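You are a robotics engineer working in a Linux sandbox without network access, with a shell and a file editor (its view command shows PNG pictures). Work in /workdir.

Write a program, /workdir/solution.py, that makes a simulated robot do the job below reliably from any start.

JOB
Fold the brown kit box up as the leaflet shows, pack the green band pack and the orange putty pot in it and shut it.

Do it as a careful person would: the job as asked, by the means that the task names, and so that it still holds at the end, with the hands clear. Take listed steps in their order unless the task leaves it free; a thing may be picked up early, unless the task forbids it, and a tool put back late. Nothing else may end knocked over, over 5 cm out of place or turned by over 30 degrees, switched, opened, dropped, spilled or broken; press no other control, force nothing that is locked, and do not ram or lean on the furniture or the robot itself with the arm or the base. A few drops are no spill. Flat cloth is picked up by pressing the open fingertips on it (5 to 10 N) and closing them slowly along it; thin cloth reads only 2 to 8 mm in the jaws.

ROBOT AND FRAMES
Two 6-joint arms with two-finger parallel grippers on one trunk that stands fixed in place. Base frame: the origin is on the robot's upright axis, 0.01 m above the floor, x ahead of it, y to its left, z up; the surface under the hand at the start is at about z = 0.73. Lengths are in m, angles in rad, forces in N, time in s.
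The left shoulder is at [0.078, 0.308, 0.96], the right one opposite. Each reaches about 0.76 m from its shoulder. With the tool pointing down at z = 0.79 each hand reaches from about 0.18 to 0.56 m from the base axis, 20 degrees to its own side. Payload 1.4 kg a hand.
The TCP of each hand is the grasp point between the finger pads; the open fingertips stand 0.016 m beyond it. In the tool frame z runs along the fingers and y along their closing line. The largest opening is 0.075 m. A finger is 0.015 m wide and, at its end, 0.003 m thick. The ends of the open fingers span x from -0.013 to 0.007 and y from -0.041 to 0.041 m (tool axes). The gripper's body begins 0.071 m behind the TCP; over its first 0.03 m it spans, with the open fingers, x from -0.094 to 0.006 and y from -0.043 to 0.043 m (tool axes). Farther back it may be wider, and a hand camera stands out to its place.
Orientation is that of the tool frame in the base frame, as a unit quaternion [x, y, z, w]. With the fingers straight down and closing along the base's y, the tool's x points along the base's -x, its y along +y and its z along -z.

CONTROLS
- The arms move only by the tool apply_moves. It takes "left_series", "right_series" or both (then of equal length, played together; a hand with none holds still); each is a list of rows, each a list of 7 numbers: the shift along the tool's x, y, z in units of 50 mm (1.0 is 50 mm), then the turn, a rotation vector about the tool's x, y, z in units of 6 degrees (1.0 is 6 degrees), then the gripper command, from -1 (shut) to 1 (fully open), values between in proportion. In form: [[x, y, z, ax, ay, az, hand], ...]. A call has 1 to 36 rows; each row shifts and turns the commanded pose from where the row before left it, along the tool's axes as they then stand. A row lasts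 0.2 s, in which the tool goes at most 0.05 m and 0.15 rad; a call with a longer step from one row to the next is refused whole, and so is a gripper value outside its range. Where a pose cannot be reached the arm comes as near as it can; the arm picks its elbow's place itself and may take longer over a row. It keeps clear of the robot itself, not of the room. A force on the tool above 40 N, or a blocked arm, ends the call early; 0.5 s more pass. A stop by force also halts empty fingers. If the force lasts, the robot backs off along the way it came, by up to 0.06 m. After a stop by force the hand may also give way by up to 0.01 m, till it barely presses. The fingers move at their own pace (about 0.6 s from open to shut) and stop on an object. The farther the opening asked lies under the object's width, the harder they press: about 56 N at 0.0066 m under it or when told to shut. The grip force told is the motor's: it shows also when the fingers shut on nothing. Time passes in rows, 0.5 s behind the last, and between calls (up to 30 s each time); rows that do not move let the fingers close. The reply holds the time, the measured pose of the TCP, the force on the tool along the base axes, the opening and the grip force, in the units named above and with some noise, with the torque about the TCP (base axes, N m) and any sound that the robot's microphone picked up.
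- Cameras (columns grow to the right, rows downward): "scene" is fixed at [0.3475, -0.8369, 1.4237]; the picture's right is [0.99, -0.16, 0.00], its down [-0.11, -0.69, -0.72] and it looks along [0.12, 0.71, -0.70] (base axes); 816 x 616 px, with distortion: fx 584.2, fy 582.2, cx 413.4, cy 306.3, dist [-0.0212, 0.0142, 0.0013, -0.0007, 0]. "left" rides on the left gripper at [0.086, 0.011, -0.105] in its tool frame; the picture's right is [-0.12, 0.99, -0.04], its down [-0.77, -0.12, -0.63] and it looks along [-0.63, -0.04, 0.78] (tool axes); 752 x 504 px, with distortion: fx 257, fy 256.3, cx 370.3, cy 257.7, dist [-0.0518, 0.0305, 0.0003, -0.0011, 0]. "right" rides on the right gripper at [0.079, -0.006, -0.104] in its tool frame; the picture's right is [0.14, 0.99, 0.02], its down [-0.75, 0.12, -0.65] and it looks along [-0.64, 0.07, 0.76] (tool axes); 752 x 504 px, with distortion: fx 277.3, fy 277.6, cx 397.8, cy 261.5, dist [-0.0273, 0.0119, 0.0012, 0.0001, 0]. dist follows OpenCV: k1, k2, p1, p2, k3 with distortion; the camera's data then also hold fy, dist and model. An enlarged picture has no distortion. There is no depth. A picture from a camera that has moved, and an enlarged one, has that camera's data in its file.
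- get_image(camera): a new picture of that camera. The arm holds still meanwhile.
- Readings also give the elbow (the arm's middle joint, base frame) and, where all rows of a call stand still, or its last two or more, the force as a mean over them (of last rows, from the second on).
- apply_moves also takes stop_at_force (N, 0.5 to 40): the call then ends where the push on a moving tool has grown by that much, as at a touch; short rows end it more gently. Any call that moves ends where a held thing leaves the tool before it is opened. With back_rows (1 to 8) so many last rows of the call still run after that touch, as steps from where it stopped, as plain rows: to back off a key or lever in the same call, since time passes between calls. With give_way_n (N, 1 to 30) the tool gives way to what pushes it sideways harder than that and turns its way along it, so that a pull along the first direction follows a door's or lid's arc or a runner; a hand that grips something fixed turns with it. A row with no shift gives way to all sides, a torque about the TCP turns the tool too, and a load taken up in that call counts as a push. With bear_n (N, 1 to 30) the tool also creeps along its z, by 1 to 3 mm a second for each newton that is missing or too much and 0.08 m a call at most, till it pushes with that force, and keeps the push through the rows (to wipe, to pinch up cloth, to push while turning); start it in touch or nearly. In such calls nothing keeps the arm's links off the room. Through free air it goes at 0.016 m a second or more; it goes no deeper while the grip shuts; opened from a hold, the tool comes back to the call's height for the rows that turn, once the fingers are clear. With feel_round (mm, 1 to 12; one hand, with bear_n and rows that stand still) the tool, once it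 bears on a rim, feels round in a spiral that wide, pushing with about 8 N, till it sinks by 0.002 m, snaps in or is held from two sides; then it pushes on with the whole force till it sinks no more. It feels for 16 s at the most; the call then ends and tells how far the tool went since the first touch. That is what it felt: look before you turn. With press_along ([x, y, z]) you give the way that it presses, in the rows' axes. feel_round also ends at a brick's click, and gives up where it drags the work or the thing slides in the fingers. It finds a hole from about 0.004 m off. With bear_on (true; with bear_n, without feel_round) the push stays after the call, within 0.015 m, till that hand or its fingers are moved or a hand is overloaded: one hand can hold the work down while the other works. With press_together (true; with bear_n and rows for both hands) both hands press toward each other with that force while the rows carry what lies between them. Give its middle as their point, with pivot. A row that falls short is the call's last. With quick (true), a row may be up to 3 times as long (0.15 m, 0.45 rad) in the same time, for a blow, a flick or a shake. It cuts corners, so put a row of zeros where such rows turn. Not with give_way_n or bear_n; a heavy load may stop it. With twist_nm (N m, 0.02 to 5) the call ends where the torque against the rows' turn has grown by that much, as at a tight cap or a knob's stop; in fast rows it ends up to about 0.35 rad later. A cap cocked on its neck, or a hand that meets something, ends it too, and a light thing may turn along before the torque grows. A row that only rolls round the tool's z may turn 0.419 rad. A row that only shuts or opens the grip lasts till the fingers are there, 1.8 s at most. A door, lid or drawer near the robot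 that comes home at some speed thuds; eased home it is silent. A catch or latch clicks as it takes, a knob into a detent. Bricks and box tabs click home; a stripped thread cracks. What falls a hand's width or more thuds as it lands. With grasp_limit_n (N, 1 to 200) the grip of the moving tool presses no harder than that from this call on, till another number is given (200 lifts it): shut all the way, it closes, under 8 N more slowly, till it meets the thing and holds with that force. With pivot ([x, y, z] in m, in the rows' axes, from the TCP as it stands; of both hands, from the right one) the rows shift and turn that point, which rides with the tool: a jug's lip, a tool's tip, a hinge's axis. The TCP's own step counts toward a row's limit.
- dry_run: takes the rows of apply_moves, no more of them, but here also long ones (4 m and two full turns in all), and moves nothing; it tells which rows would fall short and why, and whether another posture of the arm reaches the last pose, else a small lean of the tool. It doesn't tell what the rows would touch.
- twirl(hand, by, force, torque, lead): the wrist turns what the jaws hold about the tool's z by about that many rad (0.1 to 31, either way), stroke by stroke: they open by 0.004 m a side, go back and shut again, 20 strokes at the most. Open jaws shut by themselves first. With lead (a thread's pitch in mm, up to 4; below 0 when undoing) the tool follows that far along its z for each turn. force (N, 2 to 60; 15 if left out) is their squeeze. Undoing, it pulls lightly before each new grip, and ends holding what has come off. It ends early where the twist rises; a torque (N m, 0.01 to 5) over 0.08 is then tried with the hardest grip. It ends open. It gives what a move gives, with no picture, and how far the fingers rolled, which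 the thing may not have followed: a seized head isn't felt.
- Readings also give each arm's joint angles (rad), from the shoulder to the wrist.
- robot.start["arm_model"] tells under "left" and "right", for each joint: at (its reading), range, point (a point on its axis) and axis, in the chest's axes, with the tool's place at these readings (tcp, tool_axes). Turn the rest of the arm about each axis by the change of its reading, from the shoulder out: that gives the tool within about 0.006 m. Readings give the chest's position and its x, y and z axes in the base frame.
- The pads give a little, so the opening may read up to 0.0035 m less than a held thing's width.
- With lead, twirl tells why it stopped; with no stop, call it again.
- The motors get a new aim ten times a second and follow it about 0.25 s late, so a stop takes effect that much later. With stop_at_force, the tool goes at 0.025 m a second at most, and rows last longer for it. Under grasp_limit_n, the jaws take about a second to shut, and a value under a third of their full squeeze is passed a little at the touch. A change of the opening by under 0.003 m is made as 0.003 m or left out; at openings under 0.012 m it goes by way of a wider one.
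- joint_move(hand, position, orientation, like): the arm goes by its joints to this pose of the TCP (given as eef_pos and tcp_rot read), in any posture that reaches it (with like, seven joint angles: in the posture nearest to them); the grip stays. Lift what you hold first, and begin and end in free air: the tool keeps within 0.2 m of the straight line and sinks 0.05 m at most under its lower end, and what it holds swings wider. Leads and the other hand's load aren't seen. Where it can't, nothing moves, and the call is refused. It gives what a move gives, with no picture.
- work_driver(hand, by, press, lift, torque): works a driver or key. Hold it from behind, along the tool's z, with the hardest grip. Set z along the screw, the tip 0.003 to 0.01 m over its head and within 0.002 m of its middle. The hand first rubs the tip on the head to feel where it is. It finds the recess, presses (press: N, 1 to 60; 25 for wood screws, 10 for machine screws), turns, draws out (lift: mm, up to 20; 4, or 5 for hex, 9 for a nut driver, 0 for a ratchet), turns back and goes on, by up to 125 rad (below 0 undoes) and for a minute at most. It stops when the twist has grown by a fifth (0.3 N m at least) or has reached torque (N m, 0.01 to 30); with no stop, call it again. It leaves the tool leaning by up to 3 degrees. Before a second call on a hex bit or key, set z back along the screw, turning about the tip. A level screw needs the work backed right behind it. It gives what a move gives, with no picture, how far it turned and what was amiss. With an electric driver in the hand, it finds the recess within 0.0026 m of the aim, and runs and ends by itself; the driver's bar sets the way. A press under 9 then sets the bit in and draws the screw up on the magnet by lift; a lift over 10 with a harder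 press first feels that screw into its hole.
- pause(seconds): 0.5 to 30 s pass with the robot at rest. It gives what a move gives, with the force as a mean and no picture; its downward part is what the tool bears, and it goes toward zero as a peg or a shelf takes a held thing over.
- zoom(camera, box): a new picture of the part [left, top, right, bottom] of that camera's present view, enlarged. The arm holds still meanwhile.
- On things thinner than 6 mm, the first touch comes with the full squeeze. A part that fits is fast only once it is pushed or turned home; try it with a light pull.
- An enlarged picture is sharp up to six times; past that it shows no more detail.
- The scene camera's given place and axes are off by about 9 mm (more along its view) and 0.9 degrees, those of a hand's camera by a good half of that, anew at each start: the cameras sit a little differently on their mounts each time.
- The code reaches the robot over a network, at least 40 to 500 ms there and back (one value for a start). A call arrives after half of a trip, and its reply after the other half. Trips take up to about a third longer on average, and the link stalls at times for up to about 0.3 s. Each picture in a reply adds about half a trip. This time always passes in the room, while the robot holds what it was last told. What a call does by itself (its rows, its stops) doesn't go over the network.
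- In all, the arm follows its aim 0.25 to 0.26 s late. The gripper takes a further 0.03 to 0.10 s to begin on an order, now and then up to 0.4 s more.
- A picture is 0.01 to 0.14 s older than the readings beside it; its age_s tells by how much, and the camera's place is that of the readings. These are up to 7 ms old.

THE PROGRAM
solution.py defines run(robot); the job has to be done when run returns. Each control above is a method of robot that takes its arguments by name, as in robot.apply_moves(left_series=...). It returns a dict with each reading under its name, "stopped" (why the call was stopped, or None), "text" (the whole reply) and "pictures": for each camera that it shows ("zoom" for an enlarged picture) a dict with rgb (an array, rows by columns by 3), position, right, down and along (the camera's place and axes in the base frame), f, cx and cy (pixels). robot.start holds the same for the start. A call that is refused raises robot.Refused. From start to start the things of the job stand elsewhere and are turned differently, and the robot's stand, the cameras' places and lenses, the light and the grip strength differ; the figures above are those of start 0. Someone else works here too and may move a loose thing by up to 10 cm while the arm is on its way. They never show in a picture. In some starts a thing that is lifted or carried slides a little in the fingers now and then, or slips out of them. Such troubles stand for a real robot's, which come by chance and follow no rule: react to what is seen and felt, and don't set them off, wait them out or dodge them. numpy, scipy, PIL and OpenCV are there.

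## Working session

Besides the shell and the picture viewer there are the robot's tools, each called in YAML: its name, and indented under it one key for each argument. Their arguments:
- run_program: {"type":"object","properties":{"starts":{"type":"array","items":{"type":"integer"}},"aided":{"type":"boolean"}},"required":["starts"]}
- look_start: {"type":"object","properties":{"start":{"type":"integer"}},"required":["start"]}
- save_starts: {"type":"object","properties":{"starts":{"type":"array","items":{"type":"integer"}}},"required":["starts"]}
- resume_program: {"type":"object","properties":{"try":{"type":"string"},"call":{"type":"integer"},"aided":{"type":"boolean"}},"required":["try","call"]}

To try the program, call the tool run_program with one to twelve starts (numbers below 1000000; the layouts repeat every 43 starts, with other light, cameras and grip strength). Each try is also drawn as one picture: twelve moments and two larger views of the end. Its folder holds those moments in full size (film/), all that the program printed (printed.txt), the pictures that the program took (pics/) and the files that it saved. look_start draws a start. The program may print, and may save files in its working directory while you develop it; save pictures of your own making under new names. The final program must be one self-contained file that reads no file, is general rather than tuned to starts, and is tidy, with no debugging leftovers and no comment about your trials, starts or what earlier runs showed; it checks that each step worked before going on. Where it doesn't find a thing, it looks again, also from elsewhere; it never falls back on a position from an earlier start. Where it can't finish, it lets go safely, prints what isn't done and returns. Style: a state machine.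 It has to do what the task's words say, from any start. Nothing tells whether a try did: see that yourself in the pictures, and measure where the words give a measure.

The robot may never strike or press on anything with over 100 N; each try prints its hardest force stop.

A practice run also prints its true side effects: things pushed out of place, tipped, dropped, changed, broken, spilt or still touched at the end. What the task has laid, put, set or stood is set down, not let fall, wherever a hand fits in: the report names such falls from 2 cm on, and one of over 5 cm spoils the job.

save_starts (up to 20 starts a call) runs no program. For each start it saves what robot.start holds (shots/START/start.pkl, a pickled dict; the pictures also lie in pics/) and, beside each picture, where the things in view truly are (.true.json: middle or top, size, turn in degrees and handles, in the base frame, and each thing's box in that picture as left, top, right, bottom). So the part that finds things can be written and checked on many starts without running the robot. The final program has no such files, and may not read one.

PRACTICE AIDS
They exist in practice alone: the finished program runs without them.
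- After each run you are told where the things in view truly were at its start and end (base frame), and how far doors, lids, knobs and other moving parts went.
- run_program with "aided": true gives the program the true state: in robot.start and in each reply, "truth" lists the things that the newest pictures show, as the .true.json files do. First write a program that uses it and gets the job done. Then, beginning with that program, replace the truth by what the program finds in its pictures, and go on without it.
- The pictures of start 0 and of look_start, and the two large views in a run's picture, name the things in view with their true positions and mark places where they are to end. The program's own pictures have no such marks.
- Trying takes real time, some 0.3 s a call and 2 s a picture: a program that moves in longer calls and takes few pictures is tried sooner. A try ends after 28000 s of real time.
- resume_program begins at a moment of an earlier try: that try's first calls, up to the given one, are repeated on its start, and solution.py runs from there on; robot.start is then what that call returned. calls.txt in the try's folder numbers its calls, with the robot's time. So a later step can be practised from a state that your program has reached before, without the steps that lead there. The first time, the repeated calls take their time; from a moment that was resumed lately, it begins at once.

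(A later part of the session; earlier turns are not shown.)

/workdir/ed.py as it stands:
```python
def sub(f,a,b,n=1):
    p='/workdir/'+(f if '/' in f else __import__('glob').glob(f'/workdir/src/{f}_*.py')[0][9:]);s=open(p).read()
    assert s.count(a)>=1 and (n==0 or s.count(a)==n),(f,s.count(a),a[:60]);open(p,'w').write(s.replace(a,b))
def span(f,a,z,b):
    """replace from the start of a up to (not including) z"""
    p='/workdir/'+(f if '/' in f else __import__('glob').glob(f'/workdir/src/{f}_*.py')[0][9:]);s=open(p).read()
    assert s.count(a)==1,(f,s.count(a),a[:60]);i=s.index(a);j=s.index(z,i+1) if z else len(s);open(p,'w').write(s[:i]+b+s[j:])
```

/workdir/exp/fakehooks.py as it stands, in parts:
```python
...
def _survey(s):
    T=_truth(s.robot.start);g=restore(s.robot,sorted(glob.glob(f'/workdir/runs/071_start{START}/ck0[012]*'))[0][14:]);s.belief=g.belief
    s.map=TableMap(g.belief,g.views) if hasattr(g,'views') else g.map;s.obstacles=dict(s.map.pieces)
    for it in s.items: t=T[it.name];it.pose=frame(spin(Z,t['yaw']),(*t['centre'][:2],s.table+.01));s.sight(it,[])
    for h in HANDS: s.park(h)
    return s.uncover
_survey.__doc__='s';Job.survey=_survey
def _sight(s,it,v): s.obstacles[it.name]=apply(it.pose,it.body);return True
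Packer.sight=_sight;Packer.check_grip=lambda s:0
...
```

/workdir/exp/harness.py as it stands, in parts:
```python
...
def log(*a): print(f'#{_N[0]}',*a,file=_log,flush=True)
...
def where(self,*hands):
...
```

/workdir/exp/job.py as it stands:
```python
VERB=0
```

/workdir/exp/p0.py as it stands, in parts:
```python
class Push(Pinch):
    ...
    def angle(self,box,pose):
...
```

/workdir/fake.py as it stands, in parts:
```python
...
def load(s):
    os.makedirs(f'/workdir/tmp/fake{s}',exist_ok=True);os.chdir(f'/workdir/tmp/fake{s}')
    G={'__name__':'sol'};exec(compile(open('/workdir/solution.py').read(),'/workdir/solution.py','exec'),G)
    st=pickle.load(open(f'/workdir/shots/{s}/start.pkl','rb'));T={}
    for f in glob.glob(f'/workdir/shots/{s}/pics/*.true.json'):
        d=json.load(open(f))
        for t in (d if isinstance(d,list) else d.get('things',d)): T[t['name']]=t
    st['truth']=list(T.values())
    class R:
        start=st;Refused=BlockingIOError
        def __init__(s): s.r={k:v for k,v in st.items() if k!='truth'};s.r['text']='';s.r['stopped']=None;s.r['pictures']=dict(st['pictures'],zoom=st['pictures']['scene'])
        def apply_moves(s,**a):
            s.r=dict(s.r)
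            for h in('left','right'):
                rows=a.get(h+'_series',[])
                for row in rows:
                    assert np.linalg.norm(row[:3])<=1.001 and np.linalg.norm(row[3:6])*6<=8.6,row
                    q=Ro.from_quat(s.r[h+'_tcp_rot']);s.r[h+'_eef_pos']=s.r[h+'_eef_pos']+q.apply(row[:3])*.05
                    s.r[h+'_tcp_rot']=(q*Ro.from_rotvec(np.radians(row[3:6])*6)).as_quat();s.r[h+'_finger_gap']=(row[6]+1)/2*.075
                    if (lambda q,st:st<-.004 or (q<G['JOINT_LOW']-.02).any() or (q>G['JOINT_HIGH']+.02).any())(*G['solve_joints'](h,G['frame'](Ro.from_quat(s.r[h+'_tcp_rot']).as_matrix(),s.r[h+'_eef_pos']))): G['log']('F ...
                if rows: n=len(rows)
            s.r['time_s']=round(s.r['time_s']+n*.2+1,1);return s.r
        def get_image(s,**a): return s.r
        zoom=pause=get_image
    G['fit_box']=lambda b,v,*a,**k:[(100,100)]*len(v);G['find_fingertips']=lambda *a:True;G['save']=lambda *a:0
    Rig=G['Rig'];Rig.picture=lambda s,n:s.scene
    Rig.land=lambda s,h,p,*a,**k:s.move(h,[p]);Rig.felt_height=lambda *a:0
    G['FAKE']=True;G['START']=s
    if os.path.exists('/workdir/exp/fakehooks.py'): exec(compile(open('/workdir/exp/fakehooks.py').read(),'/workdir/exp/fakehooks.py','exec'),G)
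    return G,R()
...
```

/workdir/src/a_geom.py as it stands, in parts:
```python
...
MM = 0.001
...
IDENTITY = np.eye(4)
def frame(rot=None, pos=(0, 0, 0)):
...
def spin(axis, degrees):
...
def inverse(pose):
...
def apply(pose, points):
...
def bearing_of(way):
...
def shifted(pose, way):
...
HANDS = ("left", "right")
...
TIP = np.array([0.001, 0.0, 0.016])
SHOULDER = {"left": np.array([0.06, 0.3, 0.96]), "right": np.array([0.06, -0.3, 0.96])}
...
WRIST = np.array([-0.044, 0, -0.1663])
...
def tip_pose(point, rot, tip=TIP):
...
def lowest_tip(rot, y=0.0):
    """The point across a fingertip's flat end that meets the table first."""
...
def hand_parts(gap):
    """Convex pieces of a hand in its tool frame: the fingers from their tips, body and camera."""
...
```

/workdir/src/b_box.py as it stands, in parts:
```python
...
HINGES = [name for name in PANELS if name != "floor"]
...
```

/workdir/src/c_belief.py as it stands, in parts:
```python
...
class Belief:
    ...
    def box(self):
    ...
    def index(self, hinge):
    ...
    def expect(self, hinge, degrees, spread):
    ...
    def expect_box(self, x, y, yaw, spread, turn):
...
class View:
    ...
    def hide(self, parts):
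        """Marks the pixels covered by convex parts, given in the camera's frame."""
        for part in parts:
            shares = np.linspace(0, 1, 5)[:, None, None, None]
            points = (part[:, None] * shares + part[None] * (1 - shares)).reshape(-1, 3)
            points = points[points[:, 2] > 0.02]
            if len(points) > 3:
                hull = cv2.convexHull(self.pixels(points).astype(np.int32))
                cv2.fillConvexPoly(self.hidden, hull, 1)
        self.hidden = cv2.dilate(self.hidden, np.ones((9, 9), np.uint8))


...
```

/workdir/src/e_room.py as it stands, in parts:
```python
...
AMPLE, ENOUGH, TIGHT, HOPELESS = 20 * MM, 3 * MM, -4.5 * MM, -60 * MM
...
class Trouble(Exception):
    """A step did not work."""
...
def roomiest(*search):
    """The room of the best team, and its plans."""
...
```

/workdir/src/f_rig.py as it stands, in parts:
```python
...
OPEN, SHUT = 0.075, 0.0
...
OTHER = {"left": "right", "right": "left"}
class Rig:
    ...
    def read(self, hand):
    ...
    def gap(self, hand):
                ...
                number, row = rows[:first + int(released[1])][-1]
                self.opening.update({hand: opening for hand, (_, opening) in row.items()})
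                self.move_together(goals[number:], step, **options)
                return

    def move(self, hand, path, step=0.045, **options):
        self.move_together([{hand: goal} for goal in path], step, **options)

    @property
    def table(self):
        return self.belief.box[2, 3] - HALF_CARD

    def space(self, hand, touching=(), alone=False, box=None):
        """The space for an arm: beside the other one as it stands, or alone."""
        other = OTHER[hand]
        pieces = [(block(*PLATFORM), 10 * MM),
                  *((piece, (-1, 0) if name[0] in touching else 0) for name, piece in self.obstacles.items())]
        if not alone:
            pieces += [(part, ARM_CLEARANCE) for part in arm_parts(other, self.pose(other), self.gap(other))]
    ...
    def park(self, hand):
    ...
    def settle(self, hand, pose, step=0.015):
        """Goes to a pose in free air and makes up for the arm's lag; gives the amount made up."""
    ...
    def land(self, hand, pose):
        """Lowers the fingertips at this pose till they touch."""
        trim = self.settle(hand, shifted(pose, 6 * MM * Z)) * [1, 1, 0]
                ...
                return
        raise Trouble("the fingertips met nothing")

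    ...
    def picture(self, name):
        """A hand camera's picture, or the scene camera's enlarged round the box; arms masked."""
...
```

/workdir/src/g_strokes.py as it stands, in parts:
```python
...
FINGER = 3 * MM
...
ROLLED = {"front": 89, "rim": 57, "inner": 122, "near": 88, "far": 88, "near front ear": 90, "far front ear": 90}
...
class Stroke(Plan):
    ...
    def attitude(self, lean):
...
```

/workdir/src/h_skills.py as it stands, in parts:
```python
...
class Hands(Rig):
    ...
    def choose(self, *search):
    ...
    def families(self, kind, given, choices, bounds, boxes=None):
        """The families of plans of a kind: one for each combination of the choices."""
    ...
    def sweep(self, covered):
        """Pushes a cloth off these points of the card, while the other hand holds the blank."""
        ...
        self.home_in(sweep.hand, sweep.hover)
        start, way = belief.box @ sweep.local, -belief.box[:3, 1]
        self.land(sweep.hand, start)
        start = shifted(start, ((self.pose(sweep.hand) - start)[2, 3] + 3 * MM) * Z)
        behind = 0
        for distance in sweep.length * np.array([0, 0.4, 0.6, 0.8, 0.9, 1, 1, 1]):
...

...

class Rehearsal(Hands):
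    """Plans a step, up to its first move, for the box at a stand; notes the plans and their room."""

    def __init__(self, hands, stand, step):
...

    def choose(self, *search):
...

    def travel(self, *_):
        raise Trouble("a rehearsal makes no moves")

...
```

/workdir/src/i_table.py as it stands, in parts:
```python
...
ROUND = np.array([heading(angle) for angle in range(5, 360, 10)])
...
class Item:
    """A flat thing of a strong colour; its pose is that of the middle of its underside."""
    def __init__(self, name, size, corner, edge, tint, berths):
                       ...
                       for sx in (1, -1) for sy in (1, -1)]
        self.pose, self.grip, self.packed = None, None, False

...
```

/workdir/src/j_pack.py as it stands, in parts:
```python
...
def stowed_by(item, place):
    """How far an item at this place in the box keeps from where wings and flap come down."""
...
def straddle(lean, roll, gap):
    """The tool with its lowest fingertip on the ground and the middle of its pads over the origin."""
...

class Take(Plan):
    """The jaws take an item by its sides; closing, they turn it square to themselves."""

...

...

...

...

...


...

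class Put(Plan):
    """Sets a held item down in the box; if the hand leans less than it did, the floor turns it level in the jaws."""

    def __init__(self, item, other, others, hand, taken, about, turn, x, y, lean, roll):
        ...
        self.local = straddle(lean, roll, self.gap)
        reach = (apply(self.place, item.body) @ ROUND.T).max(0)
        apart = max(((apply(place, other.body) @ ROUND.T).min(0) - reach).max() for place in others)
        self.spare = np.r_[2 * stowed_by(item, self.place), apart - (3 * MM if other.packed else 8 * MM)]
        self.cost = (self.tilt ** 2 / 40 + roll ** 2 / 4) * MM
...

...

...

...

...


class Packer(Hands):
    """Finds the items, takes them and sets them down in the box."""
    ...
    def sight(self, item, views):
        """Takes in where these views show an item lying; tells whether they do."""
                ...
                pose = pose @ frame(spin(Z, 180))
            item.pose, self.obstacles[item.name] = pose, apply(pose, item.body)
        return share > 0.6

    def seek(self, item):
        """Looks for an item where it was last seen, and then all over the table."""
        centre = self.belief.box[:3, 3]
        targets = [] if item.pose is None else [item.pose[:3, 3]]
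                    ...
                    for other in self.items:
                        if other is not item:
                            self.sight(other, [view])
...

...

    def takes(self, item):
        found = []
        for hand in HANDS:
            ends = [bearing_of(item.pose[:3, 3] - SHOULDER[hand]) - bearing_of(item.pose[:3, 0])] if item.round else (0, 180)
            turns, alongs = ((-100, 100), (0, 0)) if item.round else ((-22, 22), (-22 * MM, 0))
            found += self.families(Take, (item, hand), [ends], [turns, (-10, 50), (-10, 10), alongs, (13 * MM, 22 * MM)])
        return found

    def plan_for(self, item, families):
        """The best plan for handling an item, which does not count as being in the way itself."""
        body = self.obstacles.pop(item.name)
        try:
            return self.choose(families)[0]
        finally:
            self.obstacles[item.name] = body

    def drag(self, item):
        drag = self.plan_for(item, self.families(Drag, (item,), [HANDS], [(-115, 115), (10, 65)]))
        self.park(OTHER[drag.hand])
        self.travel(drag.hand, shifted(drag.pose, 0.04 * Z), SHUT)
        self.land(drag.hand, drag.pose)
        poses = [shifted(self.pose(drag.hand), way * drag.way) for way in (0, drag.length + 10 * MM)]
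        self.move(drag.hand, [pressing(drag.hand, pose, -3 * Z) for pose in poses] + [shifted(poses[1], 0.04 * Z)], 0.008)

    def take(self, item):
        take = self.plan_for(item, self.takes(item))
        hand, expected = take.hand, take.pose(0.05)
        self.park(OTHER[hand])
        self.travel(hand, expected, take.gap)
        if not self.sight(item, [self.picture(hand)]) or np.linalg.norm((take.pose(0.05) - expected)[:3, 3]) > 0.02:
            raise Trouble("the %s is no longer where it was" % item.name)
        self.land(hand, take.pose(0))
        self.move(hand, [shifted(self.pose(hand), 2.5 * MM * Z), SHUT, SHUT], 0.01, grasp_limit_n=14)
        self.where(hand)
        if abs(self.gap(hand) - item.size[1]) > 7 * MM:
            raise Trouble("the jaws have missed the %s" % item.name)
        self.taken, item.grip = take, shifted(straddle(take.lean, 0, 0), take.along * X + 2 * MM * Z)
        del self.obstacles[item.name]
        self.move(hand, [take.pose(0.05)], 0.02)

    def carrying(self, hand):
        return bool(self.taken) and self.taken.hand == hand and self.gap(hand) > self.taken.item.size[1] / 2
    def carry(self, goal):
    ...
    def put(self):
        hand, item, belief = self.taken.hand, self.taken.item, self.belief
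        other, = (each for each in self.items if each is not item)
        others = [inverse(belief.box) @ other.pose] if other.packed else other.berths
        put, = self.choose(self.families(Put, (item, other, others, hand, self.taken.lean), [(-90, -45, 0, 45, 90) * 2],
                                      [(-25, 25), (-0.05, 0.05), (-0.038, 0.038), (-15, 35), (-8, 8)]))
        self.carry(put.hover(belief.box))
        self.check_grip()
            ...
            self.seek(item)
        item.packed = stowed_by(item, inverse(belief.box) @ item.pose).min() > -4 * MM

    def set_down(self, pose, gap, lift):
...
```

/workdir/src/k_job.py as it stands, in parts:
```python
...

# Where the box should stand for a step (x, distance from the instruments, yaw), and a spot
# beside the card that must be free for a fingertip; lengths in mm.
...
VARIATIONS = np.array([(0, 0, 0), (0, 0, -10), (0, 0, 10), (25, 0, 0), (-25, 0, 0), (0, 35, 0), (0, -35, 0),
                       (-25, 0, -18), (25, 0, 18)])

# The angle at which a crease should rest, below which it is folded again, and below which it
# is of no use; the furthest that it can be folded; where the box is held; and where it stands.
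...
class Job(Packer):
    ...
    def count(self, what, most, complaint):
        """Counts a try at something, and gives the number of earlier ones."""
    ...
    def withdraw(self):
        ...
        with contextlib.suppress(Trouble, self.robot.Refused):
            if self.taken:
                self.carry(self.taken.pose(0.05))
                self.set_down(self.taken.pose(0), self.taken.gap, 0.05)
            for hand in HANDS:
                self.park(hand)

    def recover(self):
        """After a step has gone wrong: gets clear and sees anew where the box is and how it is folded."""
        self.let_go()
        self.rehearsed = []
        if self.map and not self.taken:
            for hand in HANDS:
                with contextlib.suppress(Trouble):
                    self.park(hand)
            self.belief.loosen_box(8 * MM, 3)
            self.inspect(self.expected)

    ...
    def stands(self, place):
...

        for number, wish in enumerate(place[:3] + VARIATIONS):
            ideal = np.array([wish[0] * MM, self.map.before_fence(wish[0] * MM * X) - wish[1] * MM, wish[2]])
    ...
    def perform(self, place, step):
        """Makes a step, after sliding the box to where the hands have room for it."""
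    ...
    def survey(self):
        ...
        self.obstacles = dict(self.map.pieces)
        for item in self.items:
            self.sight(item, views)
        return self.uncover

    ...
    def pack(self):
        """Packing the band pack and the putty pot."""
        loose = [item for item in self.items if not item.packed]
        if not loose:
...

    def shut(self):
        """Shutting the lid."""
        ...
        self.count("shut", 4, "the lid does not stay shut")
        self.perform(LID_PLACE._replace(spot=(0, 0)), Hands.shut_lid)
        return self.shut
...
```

```bash
cd /workdir; cat > tmp/e2.py <<'EOF'
import sys;sys.path.insert(0,'/workdir')
from ed import *
span('f','''        """Lowers the fingertips at this pose till they touch."""''','''        raise Trouble("the fingertips met nothing")''','''        """Lowers the fingertips at this pose till they touch; gives the command that just takes them there."""
        trim = self.settle(hand, shifted(pose, 6 * MM * Z)) * [1, 1, 0]
        free = np.clip(self.lag(hand)[2], 2 * MM, 5 * MM)
        for depth in np.arange(1, 19, 1.7) * MM:
            self.move(hand, [shifted(pose, trim - depth * Z)], 0.004)
            lag = self.lag(hand)[2]
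            if self.bearing(hand) > (6 if lag > 3 * MM else 8) or lag > free + 6 * MM:
                self.where(hand)
                return shifted(pose, trim + (apply(self.pose(hand), TIP) - apply(pose, TIP)) * Z)
''')
span('h','''        start, way = belief.box @ sweep.local''','''        behind = 0''','''        start, way = shifted(self.land(sweep.hand, belief.box @ sweep.local), 3 * MM * Z), -belief.box[:3, 1]
''')
span('j','class Take(Plan):','class Put(Plan):','''def swung(swing):
    """How a long item moves when its far end is pushed round by this angle."""
    return frame(spin(Z, swing), -30 * MM * X) @ frame(None, 30 * MM * X)


class Take(Plan):
    """The jaws take an item by its sides, after it has been swung round; closing, they turn it square."""

    touching = ("flat",)

    def __init__(self, item, hand, end, swing, turn, lean, roll, along, slack):
        self.item, self.hand, self.end, self.swing, self.lean, self.along = item, hand, end, swing, lean, along
        askew = 0 if item.round else abs(turn)
        self.gap = min(item.size[1] + slack + 0.55 * MM * askew, OPEN)
        self.local = frame(spin(Z, end)) @ swung(swing) @ frame(spin(Z, turn), along * X) @ straddle(lean, roll, self.gap)
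        self.cost = (lean ** 2 / 130 + roll ** 2 / 8 + askew ** 2 / 15 + 4 * abs(swing) ** 0.5) * MM
        self.cost += 0.2 * (along / item.size[0]) ** 2 + 2 * (22 * MM - slack)
        self.text = f"Take {hand} {item.name[:5]} e{end:.0f} s{swing} t{turn:.0f} l{lean:.0f} r{roll:.0f} a{along*1000:.0f} g{self.gap*1000:.0f}"

    def __repr__(self):
        return self.text

    def pose(self, up):
        return shifted(self.item.pose @ self.local, up * Z)

    def stands(self, box):
        return [(self.pose(up), self.gap, ()) for up in (3 * MM, 0.05)]


class Nudge(Plan):
    """Shut fingertips push one end of a long item round, so that a take can reach the other."""

    touching = ("flat",)

    def __init__(self, take, hand, veer, turn, lean):
        self.hand, self.item, self.take = hand, take.item, take
        bearing = bearing_of(self.item.pose[:3, 3] - SHOULDER[hand]) + veer
        self.rot = attitude(bearing + turn, bearing + 180, lean)
        self.cost = (lean ** 2 / 130 + turn ** 2 / 400) * MM
        self.text = f"Nudge {hand} v{veer:.0f} t{turn:.0f} l{lean:.0f}"

    def __repr__(self):
        return self.text

    def pose(self, up, share=0, off=17 * MM):
        swing = self.take.swing
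        spot = 32 * MM, -np.sign(swing) * (self.item.size[1] / 2 + off), up
        spot = apply(self.item.pose @ frame(spin(Z, self.take.end)) @ swung(share * swing), spot)
        return tip_pose(spot, self.rot, lowest_tip(self.rot))

    def stands(self, box):
        return [(pose, SHUT, ()) for pose in (self.pose(0.05), self.pose(3 * MM), self.pose(3 * MM, 1, FINGER))]


''')
span('j','    def takes(self, item):','    def carrying(self','''    def takes(self, item):
        found = []
        for hand in HANDS:
            way = (item.pose[:3, 3] - SHOULDER[hand])[:2]
            far = np.interp(np.linalg.norm(way), (0.5, 0.7), (0, 1))
            if item.round:
                choices, turn, along = [[bearing_of(way) - bearing_of(item.pose[:3, 0])], [0]], 100 - 75 * far, 9 * MM
            else:
                choices, turn, along = [(0, 180), (0, -30, 30, -55, 55)], 22, 32 * MM
            found += self.families(Take, (item, hand), choices,
                                   [(-turn, turn), (45 * far - 10, 55), (-10, 10), (-along, 0), (13 * MM, 22 * MM)])
        return found

    def puts(self, take):
        other, = (each for each in self.items if each is not take.item)
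        others = [other.packed] if other.packed is not None else other.berths
        return self.families(Put, (take.item, other, others, take.hand, take.lean), [(-90, -45, 0, 45, 90) * 2],
                             [(-25, 25), (-0.05, 0.05), (-0.038, 0.038), (-15, 35), (-8, 8)])

    def choose_for(self, item, families):
        """The best plan for handling an item, which does not count as being in the way itself."""
        body = self.obstacles.pop(item.name)
        try:
            return self.choose(families)[0]
        finally:
            self.obstacles[item.name] = body

    def fetch(self, item):
        """Takes an item in such a way that it can be put into the box, or swings it round for that."""
        take = self.choose_for(item, self.takes(item))
        item.grip = shifted(straddle(take.lean, 0, 0), take.along * X + 2 * MM * Z)
        self.choose_for(item, self.puts(take))
        if take.swing:
            self.nudge(self.choose_for(item, self.families(Nudge, (take,), [HANDS * 2], [(-40, 40), (-90, 90), (15, 60)])))
        else:
            self.take(take)

    def approach(self, plan, gap):
        """Brings the fingertips down beside an item, if it still lies there; gives the trim that this needs."""
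        hand, item, expected = plan.hand, plan.item, plan.pose(0.05)
        self.park(OTHER[hand])
        self.travel(hand, expected, gap)
        seen = self.sight(item, [self.picture(hand)])
        if not seen or np.linalg.norm(apply(plan.pose(0.05), WRIST) - apply(expected, WRIST)) > 0.02:
            raise Trouble("the %s is no longer where it was" % item.name)
        return (self.land(hand, plan.pose(0)) - plan.pose(0))[:3, 3]

    def nudge(self, nudge):
        trim = self.approach(nudge, SHUT)
        path = [nudge.pose(4 * MM), *(nudge.pose(4 * MM, share, 0) for share in np.linspace(0, 1, 5))]
        self.move(nudge.hand, [shifted(pose, trim) for pose in path + [nudge.pose(4 * MM, 1), nudge.pose(0.05, 1)]], 0.006)

    def take(self, take):
        hand, item = take.hand, take.item
        trim = self.approach(take, take.gap)
        self.move(hand, [shifted(take.pose(2.5 * MM), trim), SHUT, SHUT], 0.01, grasp_limit_n=14)
        self.where(hand)
        if not -6 * MM < self.gap(hand) - item.size[1] < 9 * MM:
            raise Trouble("the jaws have missed the %s" % item.name)
        self.taken = take
        del self.obstacles[item.name]
        self.move(hand, [take.pose(0.05)], 0.02)

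''')
span('j','''        other, = (each for each in self.items if each is not item)
        others = [inverse''','''        self.carry(put.hover''','''        put, = self.choose(self.puts(self.taken))
''')
sub('j','''        item.packed = stowed_by(item, inverse(belief.box) @ item.pose).min() > -4 * MM
''','')
sub('j','''apply(pose, item.body)
        return share''','''apply(pose, item.body)
            place = inverse(self.belief.box) @ pose
            if self.locked and stowed_by(item, place).min() > -4 * MM:
                item.packed = place
                del self.obstacles[item.name]
        return share''')
sub('j','''                        if other is not item:''','''                        if other is not item and other.packed is None:''')
sub('j','(3 * MM if other.packed else 8 * MM)','(8 * MM if other.packed is None else 3 * MM)')
sub('j','''        reach = (apply(self.place, item.body) @ ROUND.T).max(0)
''','''        fingers = apply(self.pose(IDENTITY, 0), hand_parts(round(self.gap, 3))[:2].reshape(-1, 3))
        reach = (np.vstack([apply(self.place, item.body), fingers]) @ ROUND.T).max(0)
''')
sub('j','(8 * MM if other.packed is None else 3 * MM)','(8 * MM if other.packed is None else 0)')
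sub('i','None, None, False','None, None, None')
s=open('/workdir/src/h_skills.py').read();i=s.index('\n\nclass Rehearsal');open('/workdir/src/h_skills.py','w').write(s[:i]);open('/workdir/src/j_pack.py','a').write(s[i:].replace('Rehearsal(Hands)','Rehearsal(Packer)'))
span('k','''        loose = [item for item in self.items if not item.packed]''','''    def shut(self):''','''        if self.taken:
            self.put()
        for item in self.items:
            if item.packed is None:
                self.seek(item)
        loose = [item for item in self.items if item.packed is None]
        if not loose:
            return self.shut
        self.count("take", 12, "the %s cannot be taken" % loose[0].name)
        steps = [functools.partial(Packer.fetch, item=item) for item in loose]
        if steps[1:]:
            steps.sort(key=lambda step: Rehearsal(self, self.belief.stand, step).strain)
        self.perform(PACK_PLACE, steps[0])
        return self.pack

''')
sub('k','''        for item in self.items:
            self.obstacles.pop(item.name, None)
''','')
sub('j','''    def travel(self, *_):''','''    @property
    def strain(self):
        return sum(plan.cost for plans in self.plans for plan in plans or ()) - 20 * min(self.room, ENOUGH)

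    def travel(self, *_):''')
span('k','''# Where the box should stand''','''# The angle at which''','''# Where the box should stand for a step (x, distance from the instruments, yaw), a spot beside
# the card that must be free for a fingertip, and how to vary the stand; lengths in mm.
NEARBY = np.array([(0, 0, 0), (0, 0, -10), (0, 0, 10), (25, 0, 0), (-25, 0, 0), (0, 35, 0), (0, -35, 0),
                   (-25, 0, -18), (25, 0, 18)])
AFAR = np.array([(0, 0, 0), (0, 100, 0), (-25, -60, 0), (0, 170, 0), (0, 100, 25), (0, 170, -25), (0, 230, 0)])
Place = collections.namedtuple("Place", "x distance yaw spot variations", defaults=[(0, 0), NEARBY])
WALL_PLACE = Place(395, 250, 5, (0, 200))
LID_PLACE = Place(385, 175, 3, (0, -315))
PACK_PLACE = Place(385, 175, 3, variations=AFAR)
SHUT_PLACE = Place(385, 175, 3)

''')
sub('k','place[:3] + VARIATIONS','place[:3] + place.variations')
sub('k','LID_PLACE._replace(spot=(0, 0))','SHUT_PLACE')
span('exp/fakehooks.py','def _sight','_bd=','''def _find(it,b,m,v): return it.pose,1
Item.find=_find;report_item=lambda *a:0;Packer.check_grip=lambda s:0
_tk=Packer.take;_sd=Packer.set_down;_dr=Packer.nudge
def _take(s,t):
    it=t.item;s._w=dict.fromkeys(HANDS,it.size[1])
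    try: _tk(s,t)
    finally: s._w={s.taken.hand:it.size[1]} if s.taken else {}
def _set(s,*a): s._w={};_sd(s,*a)
def _nudge(s,n):
    _dr(s,n);n.item.pose=n.item.pose@frame(spin(Z,n.take.end))@swung(n.take.swing)
Packer.take=_take;Packer.set_down=_set;Packer.nudge=_nudge
''')
sub('exp/fakehooks.py','s.sight(it,[])','s.sight(it,[0])')
sub('exp/fakehooks.py','''    return s.uncover''','''    if os.environ.get('PACK'):
        dx,dy,dt=eval(os.environ['PACK'])
        for it in s.items: it.pose=shifted(it.pose,np.array([dx,dy,0])*MM)@frame(spin(Z,dt));s.sight(it,[0])
        s.locked=tuple(ROLLED)
        for n in HINGES: s.belief.expect(n,{'back':42,'lid':22,'flap':68,'far wing':97,'near wing':97}.get(n,90),1)
        s.belief.expect_box(*[x for x,_ in zip(s.stands(LID_PLACE),'a')][0],MM,1)
        return s.pack
    return s.uncover''')
EOF
python3 tmp/e2.py; ./mk exp/job.py; cat > F <<'EOF'
#!/bin/bash
python3 fake.py "$@" | grep -v ' roomiest '; for s in "$@"; do echo "-- $s"; grep -E 'planned (Take|Nudge)|roomiest.*(Put|Take|Nudge)|stand|TROUB' tmp/fake$s/log.txt | sed -E 's/^#[0-9]+ //; s/planned |roomiest //; s/  +/ /g; s/\. / /g; s/\.\]/]/; s/ \[ ?[0-9.-]+ [0-9.-]+ [0-9. -]+\]$//' | tr '\n' ';' | cut -c1-700; echo; done
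EOF
chmod +x F; PACK=0,0,0 ./F 12 10 3 7
```

```text
12 cpu4 t17 n22 short0 shifts0 4
   run:2846 > main:2853 > run:2536 > pack:2764 > perform:2634 > fetch:2376 > _nudge:32 > nudge:2391 > approach:2388 TypeError: unsupported operand type(s) for -: 'NoneType' and 'float'
10 cpu5 t31 n24 short0 shifts0 8
   run:2846 > main:2853 > run:2536 > pack:2764 > perform:2634 > fetch:2378 > _take:28 > take:2397 > approach:2388 TypeError: unsupported operand type(s) for -: 'NoneType' and 'float'
3 cpu3 t25 n22 short0 shifts0 3
   run:2846 > main:2853 > run:2536 > pack:2764 > perform:2634 > fetch:2378 > _take:28 > take:2397 > approach:2388 TypeError: unsupported operand type(s) for -: 'NoneType' and 'float'
7 cpu5 t34 n25 short0 shifts0 13
   run:2846 > main:2853 > run:2536 > pack:2764 > perform:2634 > fetch:2378 > _take:28 > take:2397 > approach:2388 TypeError: unsupported operand type(s) for -: 'NoneType' and 'float'
-- 12
stand [395 -4 3] 4.2 1;Take left green e180 s-55 t-12 l53 r-10 a-14 g74;Nudge left v21 t-1 l52;

-- 10
stand [385 -86 3] 7.7 0;Take right orang e77 s0 t1 l40 r-1 a-2 g75;

-- 3
stand [385 -11 3] 3.4 0;Take left orang e129 s0 t-4 l51 r2 a-3 g75;

-- 7
stand [343 -36 7] 12.6 2;Take right orang e-90 s0 t50 l15 r-1 a-1 g75;
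```

```bash
cd /workdir && ls && wc src/* && cat mk F L && grep -n "land" fake.py
```

```text
F
L
P
__pycache__
dev.py
ed.py
exp
fake.py
last
mk
montage.py
old
pics
runs
shots
solution.py
src
start0
tmp
   218   1046   7888 src/a_geom.py
    72    410   3229 src/b_box.py
   246   1171  10765 src/c_belief.py
   225   1551  12412 src/d_fit.py
   214   1218  10290 src/e_room.py
   218   1110  10752 src/f_rig.py
   335   1888  14615 src/g_strokes.py
   456   2506  23210 src/h_skills.py
   213   1442  11949 src/i_table.py
   280   1566  13055 src/j_pack.py
   300   1583  14278 src/k_job.py
  2777  15491 132443 total
#!/bin/bash
cd /workdir; cat src/[a-z]_*.py exp/harness.py $1 > solution.py; echo "CK='$2'" >> solution.py; python3 -m py_compile solution.py
#!/bin/bash
python3 fake.py "$@" | grep -v ' roomiest '; for s in "$@"; do echo "-- $s"; grep -E 'planned (Take|Nudge)|roomiest.*(Put|Take|Nudge)|stand|TROUB' tmp/fake$s/log.txt | sed -E 's/^#[0-9]+ //; s/planned |roomiest //; s/  +/ /g; s/\. / /g; s/\.\]/]/; s/ \[ ?[0-9.-]+ [0-9.-]+ [0-9. -]+\]$//' | tr '\n' ';' | cut -c1-700; echo; done
#!/usr/bin/env python3
"""compact log: ./L [rundir-prefix] [from-call] [to-call]"""
import sys,glob,re
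a=sys.argv[1:];V='-v' in a;a=[x for x in a if x!='-v']
if a and ':' in a[0]: a[0]=a[0].replace(':','_start')
d=sorted(glob.glob('/workdir/runs/'+(a[0] if a and a[0]!='.' else '')+('' if a and '_' in a[0] else '*')))[-1]
lo=int(a[1]) if len(a)>1 else 0;hi=int(a[2]) if len(a)>2 else 1e9
out=[];n=0
for l in open(d+'/log.txt').read().split('\n'):
    m=re.match(r'#(\d+) (.*)',l)
    if m: n=int(m[1])
    if not lo<=n<=hi or not V and (' tip ' in l or ' drive ' in l or ' stand ' in l and float(l.split()[-2])>0) or 'Peer' in l or re.search(r' felt -?[01]\.',l) or re.match(r'\s*[~^]+$',l) or l.startswith('    '): continue
    l=re.sub(r'\s+',' ',l).replace('[ ','[').replace(' ]',']').replace('. ',' ').replace('.]',']')
    if not V: l=re.sub(r' Hold .*|planned | x \[.*?\]','',l)
    if m and m[2].startswith('CK') and out: out[-1]+=' CK'+(m[1] if not out[-1].startswith('#'+m[1]+' ') else '')
    elif m and re.match(r't[\d.]+ ?(\w+=|$)',m[2]) and out: out[-1]+=' '+' '.join(m[2].split()[1:])
    elif m and m[2].startswith('drive') and out and ' drive' in out[-1]: out[-1]+=' |'+m[2][5:]
    elif l.startswith(' File'): out[-1]+=' >'+l.split(' in ')[-1]+':'+l.split('line ')[1].split(',')[0]
    else: out.append(l[:260])
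if not V:
    def dull(l):
        m=re.match(r'#\d+ fit \w+ ([\d.]+) \S+ \S+ \S+( d \S+ \S+ \S+ \S+)? *$',l);return m and float(m[1])>.6
    out=[re.sub(r' \[\d+ -?\d+\] -?\d+ d',' d',l) for l in out if not dull(l)]
print(d);print('\n'.join(out))
32:    Rig.land=lambda s,h,p,*a,**k:s.move(h,[p]);Rig.felt_height=lambda *a:0
```

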